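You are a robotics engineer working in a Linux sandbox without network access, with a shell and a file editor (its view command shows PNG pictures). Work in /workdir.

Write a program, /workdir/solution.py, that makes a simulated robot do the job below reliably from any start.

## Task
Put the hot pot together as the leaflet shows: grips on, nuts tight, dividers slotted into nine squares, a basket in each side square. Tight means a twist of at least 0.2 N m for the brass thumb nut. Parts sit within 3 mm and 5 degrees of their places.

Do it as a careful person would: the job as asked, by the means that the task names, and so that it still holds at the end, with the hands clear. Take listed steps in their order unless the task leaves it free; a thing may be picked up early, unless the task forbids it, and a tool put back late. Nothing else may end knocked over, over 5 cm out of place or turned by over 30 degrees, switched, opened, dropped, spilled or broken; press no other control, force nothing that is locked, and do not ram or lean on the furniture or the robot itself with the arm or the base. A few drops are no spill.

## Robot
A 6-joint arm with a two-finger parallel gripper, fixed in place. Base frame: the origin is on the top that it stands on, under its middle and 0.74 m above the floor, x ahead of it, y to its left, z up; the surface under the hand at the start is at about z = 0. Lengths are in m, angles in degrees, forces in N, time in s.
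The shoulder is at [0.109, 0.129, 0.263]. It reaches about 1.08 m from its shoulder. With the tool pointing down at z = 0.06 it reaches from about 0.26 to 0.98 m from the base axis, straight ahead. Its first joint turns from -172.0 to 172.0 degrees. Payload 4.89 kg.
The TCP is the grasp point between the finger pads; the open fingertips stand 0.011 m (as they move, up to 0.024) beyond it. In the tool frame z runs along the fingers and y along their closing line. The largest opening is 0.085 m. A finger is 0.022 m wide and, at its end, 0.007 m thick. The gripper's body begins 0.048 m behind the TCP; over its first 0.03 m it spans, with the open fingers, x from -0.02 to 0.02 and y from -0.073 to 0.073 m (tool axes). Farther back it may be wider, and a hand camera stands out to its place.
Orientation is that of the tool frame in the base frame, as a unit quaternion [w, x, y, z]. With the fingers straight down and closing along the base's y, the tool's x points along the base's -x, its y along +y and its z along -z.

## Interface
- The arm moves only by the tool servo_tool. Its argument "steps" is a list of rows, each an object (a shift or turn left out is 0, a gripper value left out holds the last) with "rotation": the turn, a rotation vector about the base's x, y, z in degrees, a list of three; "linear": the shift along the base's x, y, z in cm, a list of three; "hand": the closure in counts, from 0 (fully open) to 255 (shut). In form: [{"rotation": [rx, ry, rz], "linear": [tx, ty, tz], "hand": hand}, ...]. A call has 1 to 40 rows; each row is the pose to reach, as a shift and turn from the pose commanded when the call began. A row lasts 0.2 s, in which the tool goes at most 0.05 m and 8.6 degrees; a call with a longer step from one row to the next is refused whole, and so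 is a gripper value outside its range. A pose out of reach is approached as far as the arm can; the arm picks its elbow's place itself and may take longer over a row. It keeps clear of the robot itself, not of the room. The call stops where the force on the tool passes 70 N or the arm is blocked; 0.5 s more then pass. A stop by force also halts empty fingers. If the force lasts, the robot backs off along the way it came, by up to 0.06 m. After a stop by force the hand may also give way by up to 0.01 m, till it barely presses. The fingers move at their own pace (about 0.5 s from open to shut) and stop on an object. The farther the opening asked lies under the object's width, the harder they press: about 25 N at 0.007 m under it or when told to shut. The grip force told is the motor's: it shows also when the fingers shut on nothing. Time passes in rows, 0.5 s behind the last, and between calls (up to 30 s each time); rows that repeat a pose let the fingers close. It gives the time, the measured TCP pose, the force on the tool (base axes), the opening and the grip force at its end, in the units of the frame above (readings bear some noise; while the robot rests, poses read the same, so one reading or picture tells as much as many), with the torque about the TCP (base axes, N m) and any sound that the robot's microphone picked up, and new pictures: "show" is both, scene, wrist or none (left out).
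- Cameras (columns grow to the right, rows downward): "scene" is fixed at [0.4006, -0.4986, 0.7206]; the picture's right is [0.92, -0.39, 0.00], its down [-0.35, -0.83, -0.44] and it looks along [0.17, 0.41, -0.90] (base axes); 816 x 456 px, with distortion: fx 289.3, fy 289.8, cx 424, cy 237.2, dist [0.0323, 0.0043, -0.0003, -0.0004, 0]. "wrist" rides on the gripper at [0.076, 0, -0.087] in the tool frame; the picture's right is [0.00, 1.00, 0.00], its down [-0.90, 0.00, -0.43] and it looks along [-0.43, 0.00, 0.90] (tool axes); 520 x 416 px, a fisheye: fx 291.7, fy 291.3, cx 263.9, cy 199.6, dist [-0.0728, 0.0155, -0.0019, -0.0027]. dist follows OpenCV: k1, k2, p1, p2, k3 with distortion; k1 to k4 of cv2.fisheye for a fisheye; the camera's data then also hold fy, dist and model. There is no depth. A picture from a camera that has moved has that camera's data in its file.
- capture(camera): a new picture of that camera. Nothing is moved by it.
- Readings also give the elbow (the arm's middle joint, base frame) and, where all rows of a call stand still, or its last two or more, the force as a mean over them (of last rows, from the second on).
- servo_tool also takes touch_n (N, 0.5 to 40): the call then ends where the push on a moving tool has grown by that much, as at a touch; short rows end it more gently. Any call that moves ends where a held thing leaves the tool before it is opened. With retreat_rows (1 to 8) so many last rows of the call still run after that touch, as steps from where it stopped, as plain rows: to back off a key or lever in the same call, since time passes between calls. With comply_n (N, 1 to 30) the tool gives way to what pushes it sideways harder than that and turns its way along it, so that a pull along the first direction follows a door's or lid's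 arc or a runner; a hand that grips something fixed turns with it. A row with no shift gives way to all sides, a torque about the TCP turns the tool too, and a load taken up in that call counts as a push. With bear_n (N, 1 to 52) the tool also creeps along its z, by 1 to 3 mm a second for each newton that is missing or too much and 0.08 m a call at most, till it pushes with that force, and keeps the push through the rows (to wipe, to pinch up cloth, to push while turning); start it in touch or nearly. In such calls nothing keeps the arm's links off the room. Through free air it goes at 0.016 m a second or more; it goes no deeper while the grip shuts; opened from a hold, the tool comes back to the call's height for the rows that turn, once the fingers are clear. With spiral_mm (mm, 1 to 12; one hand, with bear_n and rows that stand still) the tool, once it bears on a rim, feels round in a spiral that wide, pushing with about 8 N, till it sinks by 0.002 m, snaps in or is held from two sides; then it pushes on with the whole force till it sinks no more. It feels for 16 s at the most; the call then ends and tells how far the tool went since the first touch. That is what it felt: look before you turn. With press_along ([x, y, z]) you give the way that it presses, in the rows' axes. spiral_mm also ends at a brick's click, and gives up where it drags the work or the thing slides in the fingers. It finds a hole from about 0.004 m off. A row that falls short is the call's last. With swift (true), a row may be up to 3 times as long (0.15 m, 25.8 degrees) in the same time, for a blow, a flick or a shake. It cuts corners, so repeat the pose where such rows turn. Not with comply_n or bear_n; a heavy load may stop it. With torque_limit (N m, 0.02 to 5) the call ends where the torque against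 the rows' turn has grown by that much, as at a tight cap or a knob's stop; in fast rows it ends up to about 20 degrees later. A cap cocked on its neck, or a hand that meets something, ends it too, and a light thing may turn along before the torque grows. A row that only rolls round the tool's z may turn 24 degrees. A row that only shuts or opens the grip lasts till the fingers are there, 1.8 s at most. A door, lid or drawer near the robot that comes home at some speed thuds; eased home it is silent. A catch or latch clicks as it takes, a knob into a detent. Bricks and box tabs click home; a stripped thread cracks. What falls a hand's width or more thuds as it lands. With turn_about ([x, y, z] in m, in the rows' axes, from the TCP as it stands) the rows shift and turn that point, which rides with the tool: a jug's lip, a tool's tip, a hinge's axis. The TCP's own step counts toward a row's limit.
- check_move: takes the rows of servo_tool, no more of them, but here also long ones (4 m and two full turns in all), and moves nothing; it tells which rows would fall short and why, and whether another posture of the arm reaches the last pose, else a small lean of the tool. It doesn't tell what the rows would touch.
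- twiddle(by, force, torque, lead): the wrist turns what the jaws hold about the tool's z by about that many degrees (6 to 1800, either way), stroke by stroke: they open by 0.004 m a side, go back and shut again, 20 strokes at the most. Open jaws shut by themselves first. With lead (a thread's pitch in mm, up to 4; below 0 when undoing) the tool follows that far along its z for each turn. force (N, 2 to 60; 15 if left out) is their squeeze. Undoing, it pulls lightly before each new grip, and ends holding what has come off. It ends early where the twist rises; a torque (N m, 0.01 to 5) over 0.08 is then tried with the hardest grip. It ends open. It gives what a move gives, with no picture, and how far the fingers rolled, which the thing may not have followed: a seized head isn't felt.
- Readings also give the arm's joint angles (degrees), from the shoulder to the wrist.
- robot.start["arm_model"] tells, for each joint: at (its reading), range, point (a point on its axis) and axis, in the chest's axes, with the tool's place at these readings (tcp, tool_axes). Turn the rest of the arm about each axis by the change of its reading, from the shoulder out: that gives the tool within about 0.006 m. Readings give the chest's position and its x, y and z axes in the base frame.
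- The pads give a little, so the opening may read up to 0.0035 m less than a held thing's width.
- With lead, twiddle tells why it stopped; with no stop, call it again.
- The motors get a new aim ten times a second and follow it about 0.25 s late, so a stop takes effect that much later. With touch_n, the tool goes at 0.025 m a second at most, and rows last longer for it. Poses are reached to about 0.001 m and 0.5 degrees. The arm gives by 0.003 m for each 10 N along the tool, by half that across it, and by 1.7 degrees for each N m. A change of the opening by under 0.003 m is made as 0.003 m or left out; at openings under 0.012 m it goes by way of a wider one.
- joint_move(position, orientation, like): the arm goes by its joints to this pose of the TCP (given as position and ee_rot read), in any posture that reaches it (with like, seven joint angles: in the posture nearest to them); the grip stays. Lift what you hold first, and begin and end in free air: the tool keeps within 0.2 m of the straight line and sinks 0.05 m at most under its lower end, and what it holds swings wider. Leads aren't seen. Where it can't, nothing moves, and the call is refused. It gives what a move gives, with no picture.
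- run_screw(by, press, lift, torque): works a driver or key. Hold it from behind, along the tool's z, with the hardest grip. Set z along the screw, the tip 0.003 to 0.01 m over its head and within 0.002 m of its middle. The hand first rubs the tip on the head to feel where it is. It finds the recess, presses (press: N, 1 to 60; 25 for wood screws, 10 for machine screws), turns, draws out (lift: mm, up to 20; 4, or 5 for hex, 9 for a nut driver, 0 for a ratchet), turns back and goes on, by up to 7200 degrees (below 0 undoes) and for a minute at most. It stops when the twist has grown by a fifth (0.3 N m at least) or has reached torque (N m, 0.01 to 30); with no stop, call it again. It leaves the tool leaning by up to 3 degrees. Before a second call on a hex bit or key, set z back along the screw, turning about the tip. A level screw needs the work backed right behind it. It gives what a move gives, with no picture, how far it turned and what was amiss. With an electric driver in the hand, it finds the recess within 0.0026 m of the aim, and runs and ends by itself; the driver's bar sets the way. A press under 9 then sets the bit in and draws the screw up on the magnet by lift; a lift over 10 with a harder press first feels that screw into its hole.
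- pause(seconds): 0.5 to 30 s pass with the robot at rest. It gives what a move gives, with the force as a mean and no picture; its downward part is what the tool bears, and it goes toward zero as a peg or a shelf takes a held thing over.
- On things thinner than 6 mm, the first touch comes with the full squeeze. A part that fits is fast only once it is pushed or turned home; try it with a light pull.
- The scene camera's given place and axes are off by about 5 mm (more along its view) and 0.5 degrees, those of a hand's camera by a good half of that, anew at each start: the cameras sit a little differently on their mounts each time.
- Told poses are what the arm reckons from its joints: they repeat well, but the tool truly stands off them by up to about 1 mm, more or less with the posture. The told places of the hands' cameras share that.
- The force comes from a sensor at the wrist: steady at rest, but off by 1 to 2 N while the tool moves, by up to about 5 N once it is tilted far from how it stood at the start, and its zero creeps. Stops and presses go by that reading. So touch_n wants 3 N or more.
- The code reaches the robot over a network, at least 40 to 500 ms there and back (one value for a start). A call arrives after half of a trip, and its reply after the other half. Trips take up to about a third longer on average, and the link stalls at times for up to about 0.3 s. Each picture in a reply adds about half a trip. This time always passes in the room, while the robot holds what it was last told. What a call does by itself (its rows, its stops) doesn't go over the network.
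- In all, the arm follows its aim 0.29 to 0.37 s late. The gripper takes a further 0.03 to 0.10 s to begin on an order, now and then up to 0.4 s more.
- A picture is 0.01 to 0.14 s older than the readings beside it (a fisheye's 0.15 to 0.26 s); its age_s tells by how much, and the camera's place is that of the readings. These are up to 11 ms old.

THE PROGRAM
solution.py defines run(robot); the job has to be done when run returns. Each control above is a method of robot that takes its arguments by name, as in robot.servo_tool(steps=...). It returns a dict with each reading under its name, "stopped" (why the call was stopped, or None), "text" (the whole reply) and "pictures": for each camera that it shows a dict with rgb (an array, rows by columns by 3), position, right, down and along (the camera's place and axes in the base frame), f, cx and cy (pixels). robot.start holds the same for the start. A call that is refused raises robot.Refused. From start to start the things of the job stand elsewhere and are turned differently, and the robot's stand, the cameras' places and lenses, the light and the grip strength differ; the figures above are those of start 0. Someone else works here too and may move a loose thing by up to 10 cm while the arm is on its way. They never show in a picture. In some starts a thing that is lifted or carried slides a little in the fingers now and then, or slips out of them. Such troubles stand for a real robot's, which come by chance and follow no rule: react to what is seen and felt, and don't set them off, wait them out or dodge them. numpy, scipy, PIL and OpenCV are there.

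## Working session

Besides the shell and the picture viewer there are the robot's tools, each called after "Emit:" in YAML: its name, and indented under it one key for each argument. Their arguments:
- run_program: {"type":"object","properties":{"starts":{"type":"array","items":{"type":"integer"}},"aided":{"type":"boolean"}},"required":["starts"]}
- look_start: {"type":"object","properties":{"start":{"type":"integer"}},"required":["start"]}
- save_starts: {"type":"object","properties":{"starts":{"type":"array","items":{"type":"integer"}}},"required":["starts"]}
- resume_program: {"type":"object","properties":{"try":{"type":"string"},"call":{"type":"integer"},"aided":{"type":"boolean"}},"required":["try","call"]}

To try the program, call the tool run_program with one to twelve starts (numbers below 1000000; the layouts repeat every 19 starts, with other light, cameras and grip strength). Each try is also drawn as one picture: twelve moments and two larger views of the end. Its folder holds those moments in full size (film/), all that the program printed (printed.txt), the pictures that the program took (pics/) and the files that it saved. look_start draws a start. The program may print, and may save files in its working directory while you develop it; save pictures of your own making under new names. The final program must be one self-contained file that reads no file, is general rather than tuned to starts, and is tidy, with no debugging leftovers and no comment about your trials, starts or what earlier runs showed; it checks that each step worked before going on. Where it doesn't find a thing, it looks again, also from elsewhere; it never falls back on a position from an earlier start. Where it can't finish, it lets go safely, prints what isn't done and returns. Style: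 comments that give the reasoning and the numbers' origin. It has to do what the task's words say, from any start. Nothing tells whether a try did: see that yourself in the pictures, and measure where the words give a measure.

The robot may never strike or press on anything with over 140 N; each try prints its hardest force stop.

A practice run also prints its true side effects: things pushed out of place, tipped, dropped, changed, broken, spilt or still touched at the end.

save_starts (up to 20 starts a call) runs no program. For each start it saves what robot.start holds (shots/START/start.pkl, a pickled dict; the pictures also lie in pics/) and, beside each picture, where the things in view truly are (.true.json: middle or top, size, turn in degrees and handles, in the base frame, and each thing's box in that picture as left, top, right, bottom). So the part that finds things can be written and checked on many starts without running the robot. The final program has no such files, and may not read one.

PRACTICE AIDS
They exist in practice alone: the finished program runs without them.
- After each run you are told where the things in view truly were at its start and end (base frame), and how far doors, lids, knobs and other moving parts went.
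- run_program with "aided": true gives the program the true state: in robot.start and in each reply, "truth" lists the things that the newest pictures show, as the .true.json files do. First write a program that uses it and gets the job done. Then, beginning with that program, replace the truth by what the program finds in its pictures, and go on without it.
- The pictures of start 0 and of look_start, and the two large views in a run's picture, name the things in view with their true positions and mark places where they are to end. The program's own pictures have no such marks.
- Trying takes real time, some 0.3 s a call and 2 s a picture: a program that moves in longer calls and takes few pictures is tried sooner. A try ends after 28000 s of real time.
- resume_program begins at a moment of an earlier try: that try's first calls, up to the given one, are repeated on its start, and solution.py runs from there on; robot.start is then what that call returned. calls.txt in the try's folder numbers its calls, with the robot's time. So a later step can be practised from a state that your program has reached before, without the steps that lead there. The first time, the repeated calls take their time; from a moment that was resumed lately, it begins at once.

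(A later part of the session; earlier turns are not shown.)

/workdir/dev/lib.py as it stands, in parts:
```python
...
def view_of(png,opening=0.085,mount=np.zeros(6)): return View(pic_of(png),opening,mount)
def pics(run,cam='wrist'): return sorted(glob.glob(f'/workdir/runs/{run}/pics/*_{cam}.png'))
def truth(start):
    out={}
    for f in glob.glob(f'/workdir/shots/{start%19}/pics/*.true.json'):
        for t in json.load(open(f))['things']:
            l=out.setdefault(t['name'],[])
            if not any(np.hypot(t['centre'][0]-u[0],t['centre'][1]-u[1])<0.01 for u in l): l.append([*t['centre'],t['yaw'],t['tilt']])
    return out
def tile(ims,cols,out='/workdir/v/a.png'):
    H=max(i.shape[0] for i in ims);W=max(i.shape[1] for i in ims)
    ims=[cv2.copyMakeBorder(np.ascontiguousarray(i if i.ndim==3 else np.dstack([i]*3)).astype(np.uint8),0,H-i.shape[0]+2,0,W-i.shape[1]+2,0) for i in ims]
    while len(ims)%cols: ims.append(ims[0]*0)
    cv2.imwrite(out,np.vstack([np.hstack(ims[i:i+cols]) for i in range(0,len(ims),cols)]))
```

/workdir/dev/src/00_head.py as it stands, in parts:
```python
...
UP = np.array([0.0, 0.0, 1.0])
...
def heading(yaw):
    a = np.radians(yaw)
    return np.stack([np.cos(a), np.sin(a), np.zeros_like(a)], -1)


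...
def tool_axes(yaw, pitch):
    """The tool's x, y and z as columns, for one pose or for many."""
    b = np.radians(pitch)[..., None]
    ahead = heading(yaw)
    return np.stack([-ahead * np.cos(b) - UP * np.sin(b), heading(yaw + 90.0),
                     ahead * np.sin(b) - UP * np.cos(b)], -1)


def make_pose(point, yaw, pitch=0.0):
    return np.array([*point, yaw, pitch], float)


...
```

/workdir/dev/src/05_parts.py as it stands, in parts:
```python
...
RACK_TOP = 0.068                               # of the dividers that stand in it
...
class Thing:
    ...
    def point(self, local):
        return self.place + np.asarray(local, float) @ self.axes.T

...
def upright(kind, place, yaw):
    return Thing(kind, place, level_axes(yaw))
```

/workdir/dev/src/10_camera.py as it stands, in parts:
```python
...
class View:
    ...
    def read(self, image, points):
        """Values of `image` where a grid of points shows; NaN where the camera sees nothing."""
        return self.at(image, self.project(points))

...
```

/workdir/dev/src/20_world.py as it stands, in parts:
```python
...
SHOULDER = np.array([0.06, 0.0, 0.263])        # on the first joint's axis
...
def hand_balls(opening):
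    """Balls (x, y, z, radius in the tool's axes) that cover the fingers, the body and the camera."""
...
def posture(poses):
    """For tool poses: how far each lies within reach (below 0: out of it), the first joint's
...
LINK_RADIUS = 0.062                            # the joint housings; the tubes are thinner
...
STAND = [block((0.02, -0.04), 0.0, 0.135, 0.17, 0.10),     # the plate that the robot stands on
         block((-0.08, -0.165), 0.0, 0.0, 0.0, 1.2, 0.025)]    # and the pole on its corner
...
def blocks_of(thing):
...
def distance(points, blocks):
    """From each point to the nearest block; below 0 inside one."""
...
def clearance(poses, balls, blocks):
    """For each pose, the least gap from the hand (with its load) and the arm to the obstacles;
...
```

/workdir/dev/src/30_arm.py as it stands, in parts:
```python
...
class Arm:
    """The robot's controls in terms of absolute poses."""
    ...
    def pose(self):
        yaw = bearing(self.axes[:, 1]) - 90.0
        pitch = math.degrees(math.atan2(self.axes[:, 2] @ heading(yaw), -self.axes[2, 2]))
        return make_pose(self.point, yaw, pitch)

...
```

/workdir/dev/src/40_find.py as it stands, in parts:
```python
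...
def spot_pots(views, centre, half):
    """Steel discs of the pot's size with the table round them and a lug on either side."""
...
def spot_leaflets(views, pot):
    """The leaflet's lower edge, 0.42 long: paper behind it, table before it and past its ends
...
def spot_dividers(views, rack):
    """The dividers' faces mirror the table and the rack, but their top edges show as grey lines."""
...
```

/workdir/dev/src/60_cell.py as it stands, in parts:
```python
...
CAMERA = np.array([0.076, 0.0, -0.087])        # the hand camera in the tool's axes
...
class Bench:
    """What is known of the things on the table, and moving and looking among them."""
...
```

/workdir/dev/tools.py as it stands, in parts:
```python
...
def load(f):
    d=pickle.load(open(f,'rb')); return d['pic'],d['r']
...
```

```bash
cd /workdir; for s in 42 45 50 53 54 56; do echo == $s; cat runs/012_start$s/log.txt; cat runs/012_start$s/printed.txt | tail -5; done; python3 - <<'E'
exec(open('/workdir/dev/lib.py').read())
for s in (39,42,50,54,56):
    t=truth(s); print(s,{k:np.round(v,4).tolist() for k,v in t.items()})
E
```

```text
== 42
[12 31.1] pot 0.7753 0.7602
[20 53.9] calib pot[313.3,-497.9,0.1 yaw -269.95 tilt -0.0,-0.0] 0.6494 [-2.42 -4.28  0.64] [-0.3084  0.0226  0.0502] leaflet[525.0,-400.0,0.0 yaw 0.00 tilt 0.0,0.0]
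[20 53.9] spot grip ((0.99 0.273 -0.748 114) (0.98 0.403 -0.758 162))
[20 53.9] spot nut ((0.99 0.499 -0.666 0) (0.99 0.187 -0.916 0))
[20 53.9] spot basket ((0.93 0.537 -0.744 0) (0.92 0.093 -0.668 0) (0.89 0.319 -0.972 0) (0.88 0.491 -0.95 0))
[20 53.9] rack rack[391.3,-143.9,0.0 yaw 0.00 tilt 0.0,0.0]
[22 62.5] dividers ((0.934 [ 0.3913 -0.1949] 177.5) (0.9138 [ 0.3903 -0.2349] 177.5) (0.8661 [ 0.3953 -0.1549] 177.5) (0.7993 [ 0.3973 -0.1149] 177.5))
[24 69.0] dividers ((0.8927 [ 0.3905 -0.2349] 177.5) (0.8883 [ 0.3925 -0.1949] 177.5) (0.8142 [ 0.3975 -0.1549] 177) (0.7169 [ 0.3975 -0.1149] 177))
[24 69.0] cpu 11.95
== 45
[11 27.0] pot 0.7875 0.7913
[11 27.0] cpu 2.585
    self.travel(goals)
    ~~~~~~~~~~~^^^^^^^
  File "solution.py", line 757, in travel
    raise Trouble("the arm has no free way there")
<run_path>.Trouble: the arm has no free way there
== 50
[21 57.1] pot 0.7832 0.7352
[29 78.8] calib pot[297.3,-410.5,0.0 yaw 15.79 tilt -0.0,0.0] 0.6471 [-2.37  0.73  2.91] [-0.2775  0.2209 -0.0949] leaflet[515.0,-450.0,0.0 yaw -3.00 tilt 0.0,0.0]
[29 78.8] spot grip ((0.97 0.433 -0.764 132) (0.81 0.333 -0.786 138))
[29 78.8] spot nut ((0.99 0.173 -0.786 0) (0.98 0.215 -0.87 0))
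[29 78.8] spot basket ((0.96 0.253 -0.636 0) (0.95 0.433 -0.63 0) (0.92 0.127 -0.712 0))
[29 78.8] rack rack[357.3,-116.5,0.0 yaw 0.00 tilt 0.0,0.0]
[31 86.4] dividers ((0.9109 [ 0.3623 -0.1645] 3) (0.8829 [ 0.3653 -0.2045] 3) (0.8491 [ 0.3603 -0.1245] 3) (0.7852 [ 0.3583 -0.0845] 3))
[34 99.2] dividers ((0.8956 [ 0.3625 -0.1645] 3) (0.882 [ 0.3645 -0.2045] 2.5) (0.8025 [ 0.3595 -0.1245] 3) (0.6809 [ 0.3585 -0.0845] 3))
[34 99.2] cpu 12.62
== 53
[3 3.2] cpu 0.7122
    self.travel([make_pose(point, swing + turn)])
    ~~~~~~~~~~~^^^^^^^^^^^^^^^^^^^^^^^^^^^^^^^^^^
  File "solution.py", line 757, in travel
    raise Trouble("the arm has no free way there")
<run_path>.Trouble: the arm has no free way there
== 54
[20 53.5] pot 0.7697 0.4817
[28 75.5] calib pot[204.6,556.4,0.1 yaw 10.09 tilt 0.0,0.0] 0.7077 [ 1.07 -4.09 -1.47] [-0.2098  0.2505 -0.1055] leaflet[520.0,540.0,0.0 yaw -3.00 tilt 0.0,0.0]
[28 75.5] spot grip ((0.98 0.327 0.322 132) (0.98 0.469 0.116 144))
[28 75.5] spot nut ((0.99 0.399 0.344 0) (0.99 0.293 0.18 0))
[28 75.5] spot basket ((0.97 0.443 0.436 0) (0.97 0.127 0.346 0) (0.91 0.235 0.256 0) (0.88 0.311 0.07 0))
[28 75.5] rack rack[294.6,916.4,0.0 yaw 0.00 tilt 0.0,0.0]
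[30 82.9] dividers ((0.893 [0.2906 0.8654] 177.5) (0.8461 [0.2936 0.9054] 177.5) (0.7551 [0.2886 0.8254] 177.5) (0.7459 [0.2966 0.9454] 177.5))
[32 94.4] dividers ((0.681 [0.2844 0.8254] 177.5) (0.6748 [0.2874 0.8654] 177.5) (0.5955 [0.2694 0.9064] 177.5) (0.5407 [0.2934 0.9454] 177.5))
[32 94.4] cpu 12.72
== 56
[12 28.8] pot 0.7671 0.7398
[20 50.0] calib pot[343.3,-472.7,-0.1 yaw 89.25 tilt 0.0,-0.0] 0.7088 [-1.87 -1.87  0.61] [-0.0844  0.1455  0.0196] leaflet[490.0,-495.0,0.0 yaw -3.00 tilt 0.0,0.0]
[20 50.0] spot grip ((0.98 0.353 -0.869 0) (0.86 0.087 -0.959 126))
[20 50.0] spot nut ((0.99 0.385 -0.925 0) (0.91 0.297 -0.793 0))
[20 50.0] spot basket ((0.99 0.401 -0.699 0) (0.94 0.173 -0.603 0) (0.92 0.277 -0.725 0) (0.89 0.157 -0.847 0))
[20 50.0] rack rack[319.3,-142.7,0.0 yaw 0.00 tilt 0.0,0.0]
[22 57.7] dividers ((0.8717 [ 0.3003 -0.1887] 158.5) (0.7723 [ 0.3213 -0.1537] 158.5) (0.7513 [ 0.2843 -0.2257] 158.5) (0.6754 [ 0.3313 -0.1147] 158.5))
[24 64.1] dividers ((0.8455 [ 0.3013 -0.1887] 158.5) (0.8181 [ 0.2833 -0.2247] 158.5) (0.7127 [ 0.3173 -0.1517] 158.5) (0.6361 [ 0.3293 -0.1137] 158.5))
[24 64.1] cpu 11.83
39 {}
42 {}
50 {}
54 {'hot pot': [[0.204, 0.557, 0.042, -170.0, 0.0]], 'divider': [[0.295, 0.946, 0.039, -3.0, 0.0], [0.293, 0.906, 0.039, -3.0, 0.0], [0.291, 0.866, 0.039, -3.0, 180.0], [0.29, 0.826, 0.039, -3.0, 180.0]], 'dipping basket': [[0.308, 0.072, 0.055, -171.0, 0.0], [0.126, 0.346, 0.055, 104.0, 0.0], [0.442, 0.437, 0.055, -107.0, 0.0], [0.233, 0.259, 0.055, -6.0, 0.0]], 'wooden grip': [[0.468, 0.115, 0.007, -124.0, 0.0], [0.326, 0.322, 0.007, 41.0, 0.0]], 'brass thumb nut': [[0.398, 0.345, 0.007, -118.0, 0.0], [0.291, 0.18, 0.007, -177.0, 0.0]]}
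56 {}
```

```bash
cd /workdir; cat dev/lay.py; ls shots; ls v
```

```text
import sys,json,pickle,glob; sys.path.insert(0,'dev')
from cam import *
tiles=[]
S=190
for k in range(19):
    st=pickle.load(open(f'shots/{k}/start.pkl','rb'))
    pic=st['pictures']['scene']; v=Scene(pic)
    g=np.stack(np.meshgrid(np.arange(1.1,-1.1,-1/S),np.arange(1.2,-0.6,-1/S)),-1)[...,::-1]
    P=np.concatenate([g,0*g[...,:1]],-1); uv=v.project(P).astype(np.float32)
    q=(P-v.p)@v.R; uv[(q[...,2]<0.05)|(np.hypot(q[...,0],q[...,1])/np.maximum(q[...,2],1e-3)>2.2)]=-1
    im=cv2.remap(pic['rgb'][:,:,::-1].copy(),uv[...,0],uv[...,1],cv2.INTER_LINEAR)
    px=lambda p:(int((1.1-p[1])*S),int((1.2-p[0])*S))
    cv2.circle(im,px((0.06,0)),4,(0,0,255),-1); cv2.circle(im,px((0.06,0)),int(.92*S),(0,0,255),1)
    cv2.circle(im,px(st['position']),4,(255,0,255),-1); cv2.circle(im,px(v.p),4,(0,255,255),-1)
    cv2.putText(im,f"{k} z{st['position'][2]:.2f}",(5,20),0,0.6,(0,255,255),2)
    tiles.append(im)
tiles.append(tiles[0]*0)
cv2.imwrite('v/a.png',np.vstack([np.hstack(tiles[i:i+4]) for i in range(0,12,4)]))
cv2.imwrite('v/b.png',np.vstack([np.hstack(tiles[i:i+4]) for i in range(12,20,4)]))
0
1
10
11
12
13
14
15
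16
17
18
2
3
4
5
6
7
8
9
a.png
b.png
scenes0.png
scenes1.png
scenes2.png
scenes3.png
```

```bash
cd /workdir; ls shots/1 shots/1/pics shots/16 shots/16/pics; cat shots/1/pics/*.true.json | head -c 1500; echo; python3 dev/lay.py
```

```text
shots/1:
pics
start.pkl

shots/1/pics:
000_scene.json
000_scene.png
000_wrist.json
000_wrist.png

shots/16:
pics
start.pkl

shots/16/pics:
000_scene.json
000_scene.png
000_scene.true.json
000_wrist.json
000_wrist.png
000_wrist.true.json
cat: 'shots/1/pics/*.true.json': No such file or directory
```

View /workdir/v/a.png

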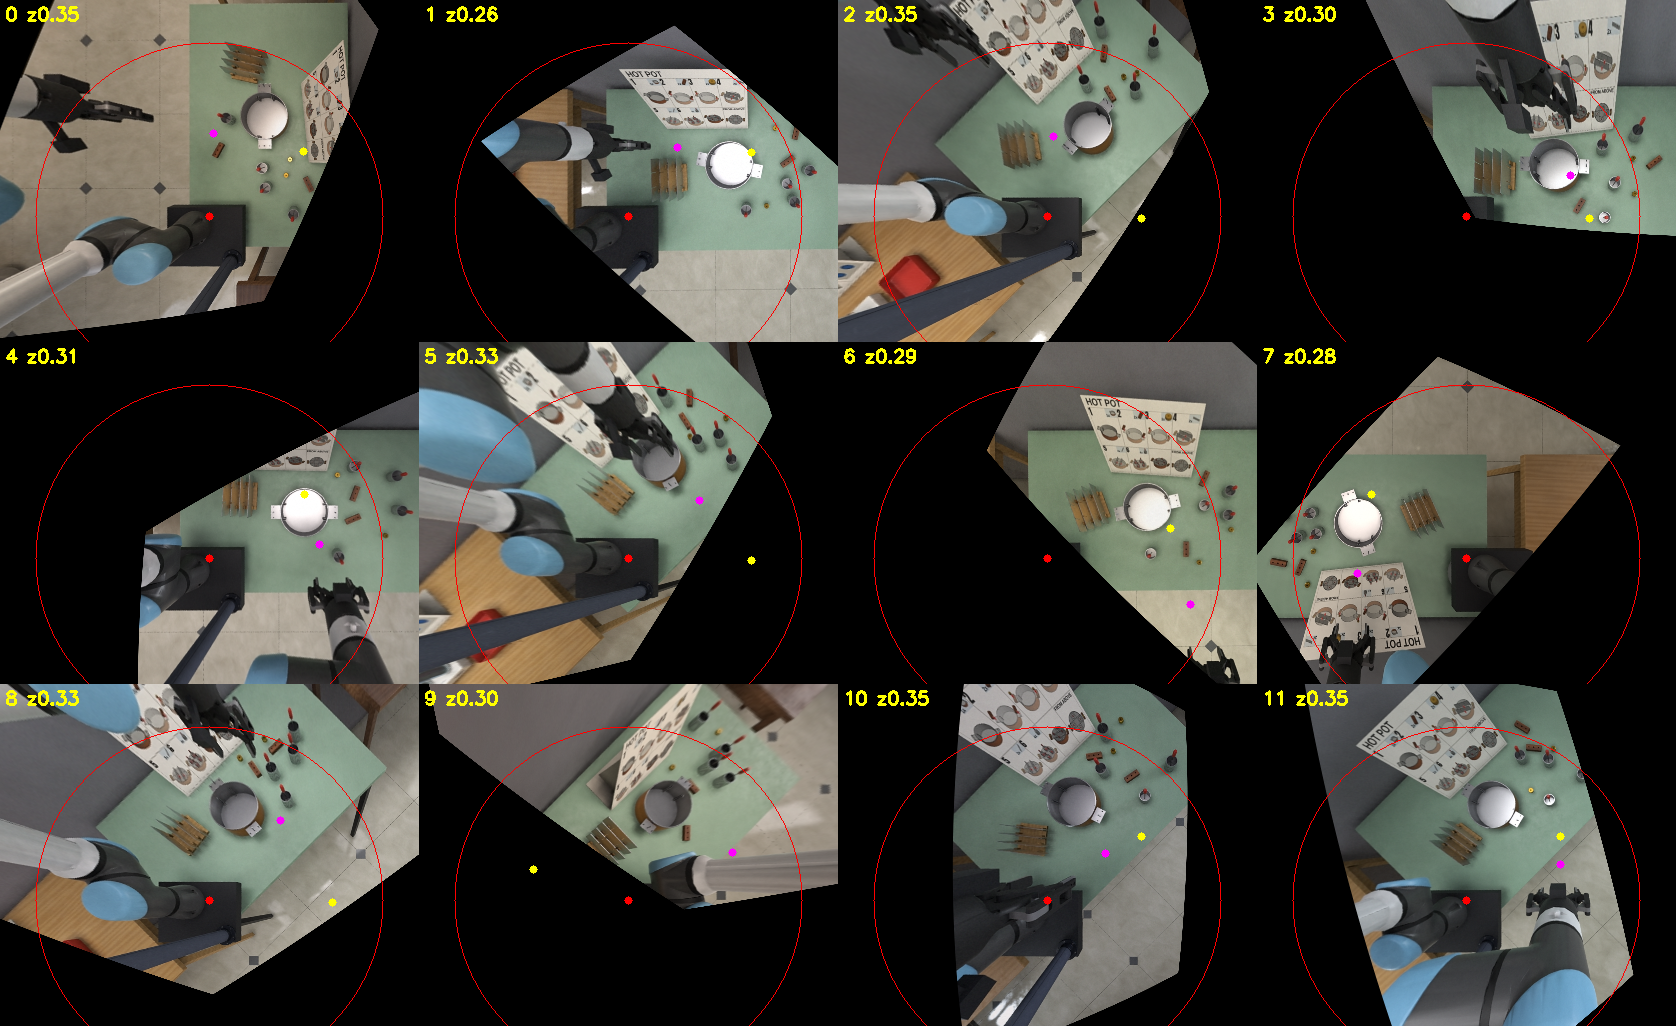

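View /workdir/v/b.png

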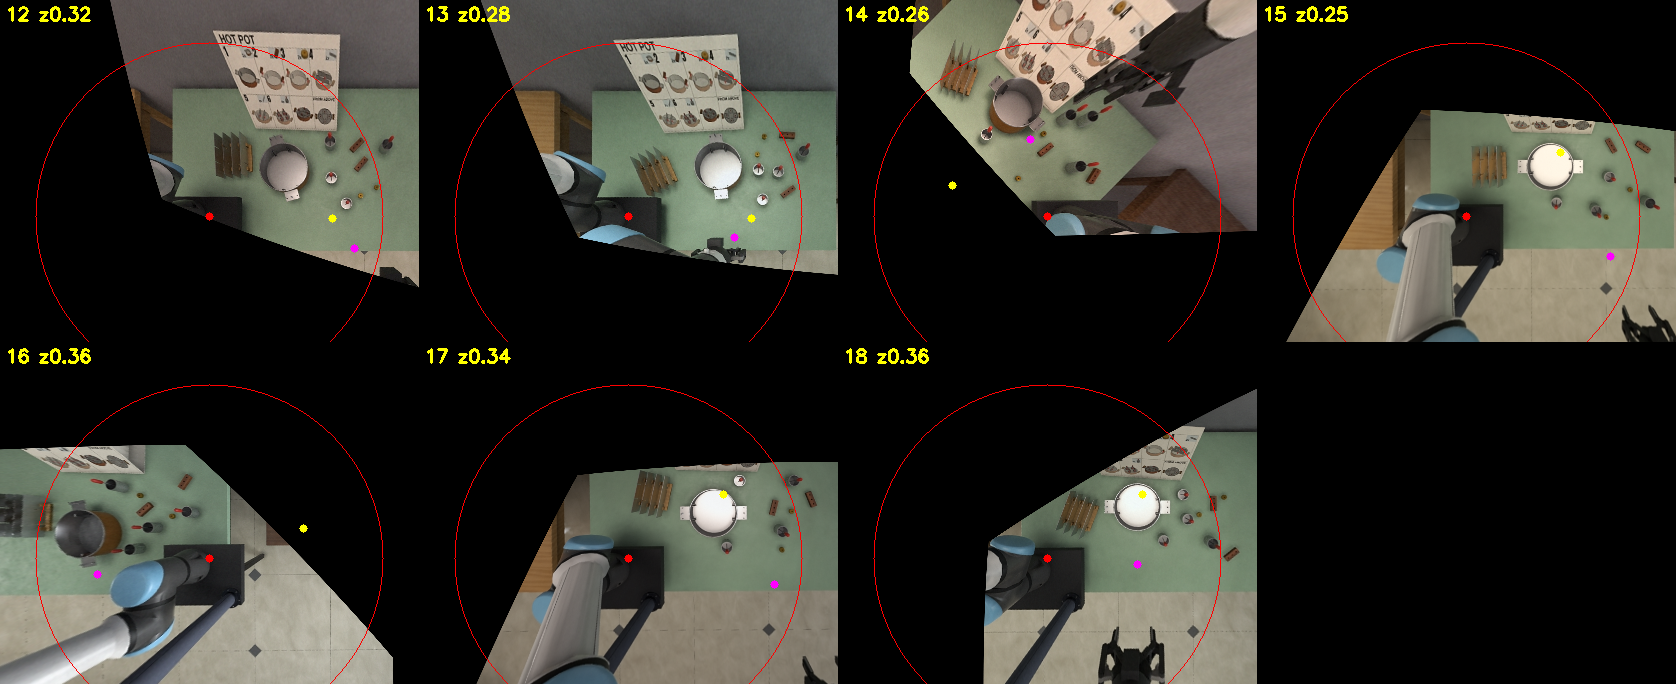

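```bash
cd /workdir; python3 - <<'E'
exec(open('/workdir/dev/lib.py').read())
for s in (45,53):
    calls=pickle.load(open(f'runs/012_start{s}/calls.pkl','rb'))
    r=calls[-1][3]
    class R: start=r
    a=Arm(R); print(s,a.pose,r['joint angles'] if 'joint angles' in r else list(r.keys()))
    print(posture(a.pose[None])[:2], clearance(a.pose[None],hand_balls(0.085),[]))
    if s==53:
        sp,sw,links=posture(a.pose[None]); print(links[0], distance(links,STAND)-LINK_RADIUS)
        for turn in (-135,-45,45,135):
            g=make_pose(a.point,sw[0]+turn); print(turn,clearance(g[None],hand_balls(0.085),[]),posture(g[None])[0])
    else:
        views=[view_of(p) for p in pics('012_start45')]
        f=spot_pots(views,a.point*[1,1,0],0.35); print(f[:1])
        print(spot_leaflets(views,f[0][1]))
E
for k in $(seq 0 18); do ls shots/$k/pics | grep -c true; done | tr '\n' ' '
```

```text
45 [   0.2606    0.5649    0.3995 -167.3705    0.2152] [57.5, 12.8, 0.0, 82.5, 95.2, 89.8, -135.2]
(array([0.0657]), array([57.4701])) [0.1687]
[(0.7785035371780396, array([0.2656, 0.5699, 0.    ]), np.float64(20.0))]
[(0.7569474577903748, array([0.0356, 0.5549, 0.    ]), np.float64(186.0)), (0.40908244252204895, array([0.6106, 0.6249, 0.    ]), np.float64(354.0))]
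2 0 2 2 0 2 2 2 2 2 2 2 0 2 2 0 2 2 0 Traceback (most recent call last):
  File "<stdin>", line 6, in <module>
  File "/workdir/dev/src/30_arm.py", line 68, in __init__
    self.take(robot.start)
    ~~~~~~~~~^^^^^^^^^^^^^
  File "/workdir/dev/src/30_arm.py", line 74, in take
    w, x, y, z = reading["ee_rot"]
                 ~~~~~~~^^^^^^^^^^
KeyError: 'ee_rot'
```

```bash
cd /workdir; python3 - <<'E'
exec(open('/workdir/dev/lib.py').read())
calls=pickle.load(open(f'runs/012_start53/calls.pkl','rb'))
r=calls[-2][3]
class R: start=r
a=Arm(R); print(a.pose,r['joint angles'])
print(posture(a.pose[None])[:2], clearance(a.pose[None],hand_balls(0.085),[]))
sp,sw,links=posture(a.pose[None]); print(links[0], distance(links,STAND)-LINK_RADIUS)
for turn in (-135,-45,45,135):
    g=make_pose(a.point,sw[0]+turn); print(turn,clearance(g[None],hand_balls(0.085),[]),posture(g[None])[0])
v=view_of('runs/012_start53/pics/003_scene.png') if os.path.exists('runs/012_start53/pics/003_scene.png') else view_of(pics('012_start53','scene')[-1])
print(spot_pots([v],SHOULDER,0.9)[:3])
# 45
b=Bench.__new__(Bench)
pot=upright('pot',[0.2656,0.5699,0],20.); lf=upright('leaflet',[0.0356,0.5549,0],186.)
bl=blocks_of(pot)+blocks_of(lf)
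for turn,tilt in ((135, 0), (45, 20), (-45, 0), (-135, 20)):
  for t in (tilt,0):
    for yaw in 57.47+turn+np.array([0,20,-20]):
        pitch=t-15.;sight = heading(yaw) * math.sin(math.radians(t)) - UP * math.cos(math.radians(t))
        g=make_pose(pot.point([0,0,.06]) - 0.26 * sight - tool_axes(yaw, pitch) @ CAMERA, yaw, pitch)
        print(turn,t,g,clearance(g[None],hand_balls(0.085),bl),posture(g[None])[0])
E
```

```text
[-0.158  -0.7594  0.3996 -0.1146  0.    ] [-115.8, 43.6, 0.0, 36.0, 79.6, 90.0, -115.7]
(array([0.0259]), array([-115.782])) [0.0127]
[[-0.158  -0.7594  0.6416]
 [-0.1145 -0.6694  0.6416]
 [-0.0675 -0.2639  0.5708]
 [-0.0954 -0.3218  0.5826]
 [-0.1234 -0.3796  0.5944]
 [-0.1513 -0.4375  0.6062]
 [-0.1793 -0.4953  0.618 ]
 [-0.2072 -0.5532  0.6298]
 [-0.2352 -0.6111  0.6416]
 [ 0.1552 -0.1111  0.3246]
 [ 0.1297 -0.1638  0.3861]
 [ 0.1042 -0.2166  0.4477]
 [ 0.0787 -0.2694  0.5092]
 [ 0.0532 -0.3222  0.5708]] [[0.5125 0.4185 0.0127 0.0705 0.132  0.1947 0.2579 0.3215 0.3853 0.1543 0.1227 0.1043 0.1029 0.119 ]]
-135 [0.0127] [0.0259]
-45 [0.0127] [0.0259]
45 [0.0127] [0.0259]
135 [0.0127] [0.0259]
[(0.7886441349983215, array([ 0.335, -0.44 ,  0.   ]), np.float64(88.0)), (0.30176037549972534, array([ 0.585, -0.31 ,  0.   ]), np.float64(64.0)), (0.29471200704574585, array([-0.105, -0.74 ,  0.   ]), np.float64(88.0))]
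135 0 [  0.2159   0.5589   0.2163 192.47   -15.    ] [-0.0045] [0.0814]
135 0 [  0.2227   0.5426   0.2163 212.47   -15.    ] [-0.0019] [0.0352]
135 0 [  0.2151   0.5766   0.2163 172.47   -15.    ] [-0.0047] [0.1258]
135 0 [  0.2159   0.5589   0.2163 192.47   -15.    ] [-0.0045] [0.0814]
135 0 [  0.2227   0.5426   0.2163 212.47   -15.    ] [-0.0019] [0.0352]
135 0 [  0.2151   0.5766   0.2163 172.47   -15.    ] [-0.0047] [0.1258]
45 20 [  0.2668   0.5644   0.2243 102.47     5.    ] [0.0149] [0.2422]
45 20 [  0.2686   0.5651   0.2243 122.47     5.    ] [0.0164] [0.2012]
45 20 [ 0.2649  0.5643  0.2243 82.47    5.    ] [0.0133] [0.2837]
45 0 [  0.2546   0.6196   0.2163 102.47   -15.    ] [0.0099] [0.174]
45 0 [  0.2383   0.6128   0.2163 122.47   -15.    ] [0.0039] [0.1993]
45 0 [  0.2723   0.6204   0.2163  82.47   -15.    ] [0.0165] [0.1598]
-45 0 [  0.3153   0.5809   0.2163  12.47   -15.    ] [0.0348] [0.2038]
-45 0 [  0.3085   0.5972   0.2163  32.47   -15.    ] [0.0312] [0.1771]
-45 0 [  0.3161   0.5632   0.2163  -7.53   -15.    ] [0.0362] [0.2266]
-45 0 [  0.3153   0.5809   0.2163  12.47   -15.    ] [0.0348] [0.2038]
-45 0 [  0.3085   0.5972   0.2163  32.47   -15.    ] [0.0312] [0.1771]
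-45 0 [  0.3161   0.5632   0.2163  -7.53   -15.    ] [0.0362] [0.2266]
-135 20 [  0.2644   0.5754   0.2243 -77.53     5.    ] [0.0121] [0.0624]
-135 20 [  0.2626   0.5747   0.2243 -57.53     5.    ] [0.0106] [0.1014]
-135 20 [  0.2663   0.5755   0.2243 -97.53     5.    ] [0.0137] [0.0239]
-135 0 [  0.2766   0.5202   0.2163 -77.53   -15.    ] [0.0225] [0.0825]
-135 0 [  0.2929   0.527    0.2163 -57.53   -15.    ] [0.0292] [0.1272]
-135 0 [  0.2589   0.5194   0.2163 -97.53   -15.    ] [0.0146] [0.0359]
```

```bash
cd /workdir; ls runs/012_start45/pics runs/012_start45/film runs/012_start53/pics; cat runs/012_start45/calls.txt | cut -c1-200 | tail -5
```

```text
runs/012_start45/film:
00_0s.png
01_4s.png
02_4s.png
03_10s.png
04_10s.png
05_16s.png
06_16s.png
07_21s.png
08_21s.png
09_27s.png
10_27s.png
11_27s.png

runs/012_start45/pics:
000_scene.json
000_scene.png
000_wrist.json
000_wrist.png
003_scene.json
003_scene.png
005_wrist.json
005_wrist.png
008_wrist.json
008_wrist.png
011_wrist.json
011_wrist.png
014_wrist.json
014_wrist.png

runs/012_start53/pics:
000_scene.json
000_scene.png
000_wrist.json
000_wrist.png
003_scene.json
003_scene.png
7 15.6 s servo_tool
8 20.0 s servo_tool
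9 21.3 s servo_tool
10 25.7 s servo_tool
11 27.0 s servo_tool
```

```bash
cd /workdir; python3 - <<'E'
exec(open('/workdir/dev/lib.py').read())
ims=[cv2.imread(pics(f'012_start{s}')[-1]) for s in (39,42,50,54,56)]
tile(ims,3)
E
grep -l twiddle runs/00*/calls.txt; grep -h -i -A3 twiddle runs/00*/printed.txt | cut -c1-400 | head -30
```

```text
runs/006_start3/calls.txt
```

View /workdir/v/a.png

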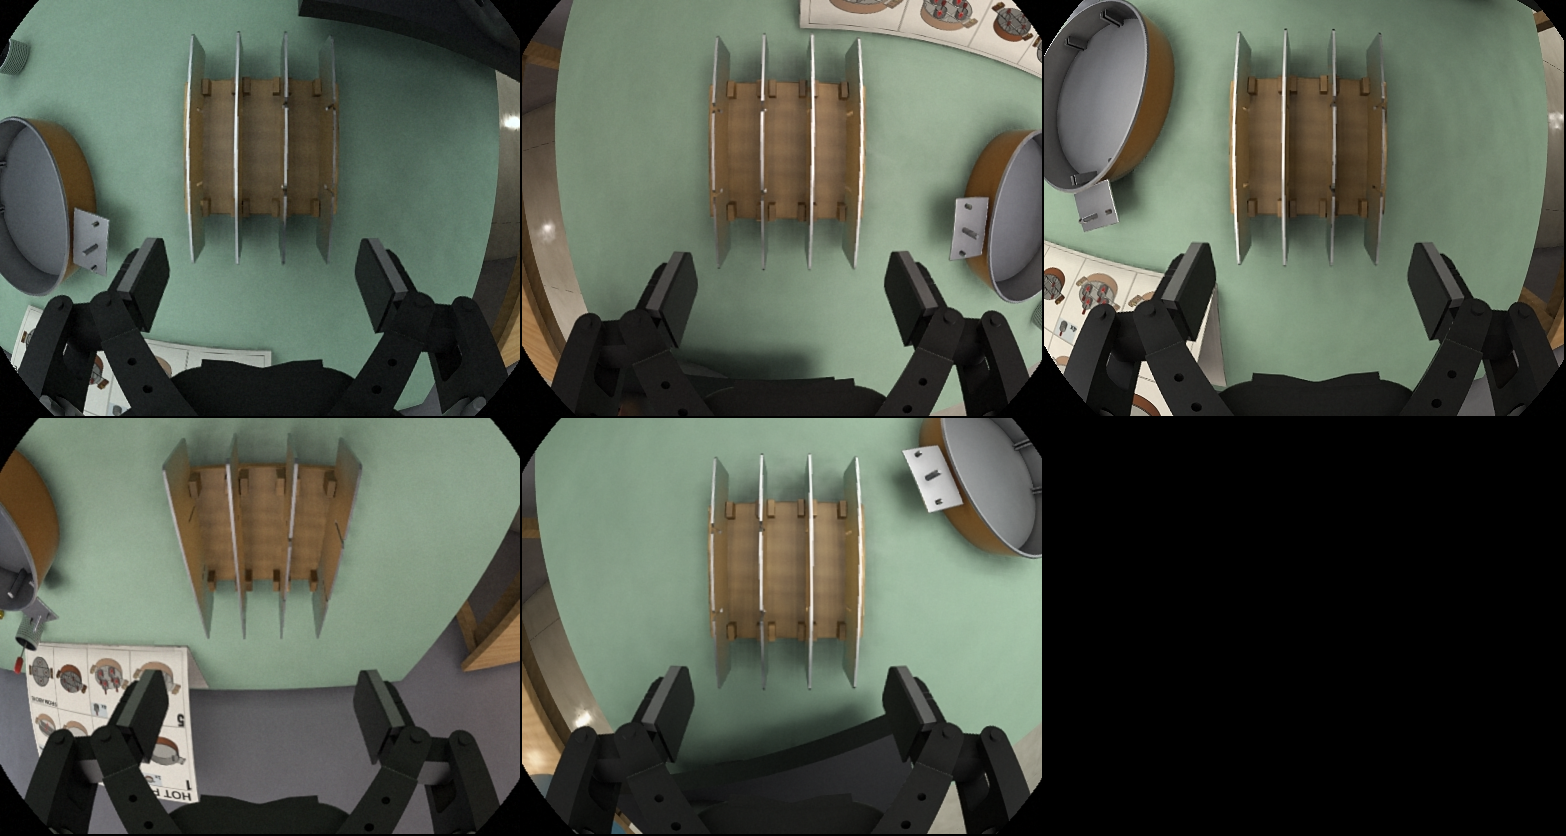

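```bash
cd /workdir; cat > dev/t_div.py <<'E'
exec(open('/workdir/dev/lib.py').read())
def mount_of(run):
    l=[x for x in open(f'/workdir/runs/{run}/log.txt') if 'calib' in x][0]
    a=re.findall(r'\[([-\d. e]+)\]',l.split('calib')[1]); m=np.array(a[0].split(),float)*1e-3; r=np.radians(np.array(a[1].split(),float)); return np.r_[m,r]
def rack_of(run):
    l=[x for x in open(f'/workdir/runs/{run}/log.txt') if 'rack rack' in x][0]
    return np.r_[np.array(re.findall(r'rack\[([-\d.]+),([-\d.]+)',l)[0],float)*1e-3,0]
if __name__=='__main__':
  rows=[]
  for s in (39,42,50,54,56):
    run=f'012_start{s}'; v=view_of(pics(run)[-1],0.085,mount_of(run))
    ds=spot_dividers([v],rack_of(run)); y=ds[0][2]
    ds.sort(key=lambda d:d[1]@heading(y+90))
    for sc,p,yaw in ds:
        t=upright('divider',p+RACK_TOP*UP,yaw)
        x,yy=np.meshgrid(np.arange(-.125,.125,.0003),np.arange(-.005,.005,.0003))
        P=t.point(np.stack([x,yy,0*x],-1))
        im=np.dstack([v.read(v.rgb[...,c],P) for c in (2,1,0)])
        mix=v.read(v.rgb@np.float32([.5,-1,.5]),P)
        rows.append(np.hstack([np.clip(np.nan_to_num(im),0,255),np.clip(np.dstack([np.nan_to_num(mix)*6+180]*3),0,255)]))
  tile(rows,1)
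E
python3 dev/t_div.py
```

```text
(no output)
```

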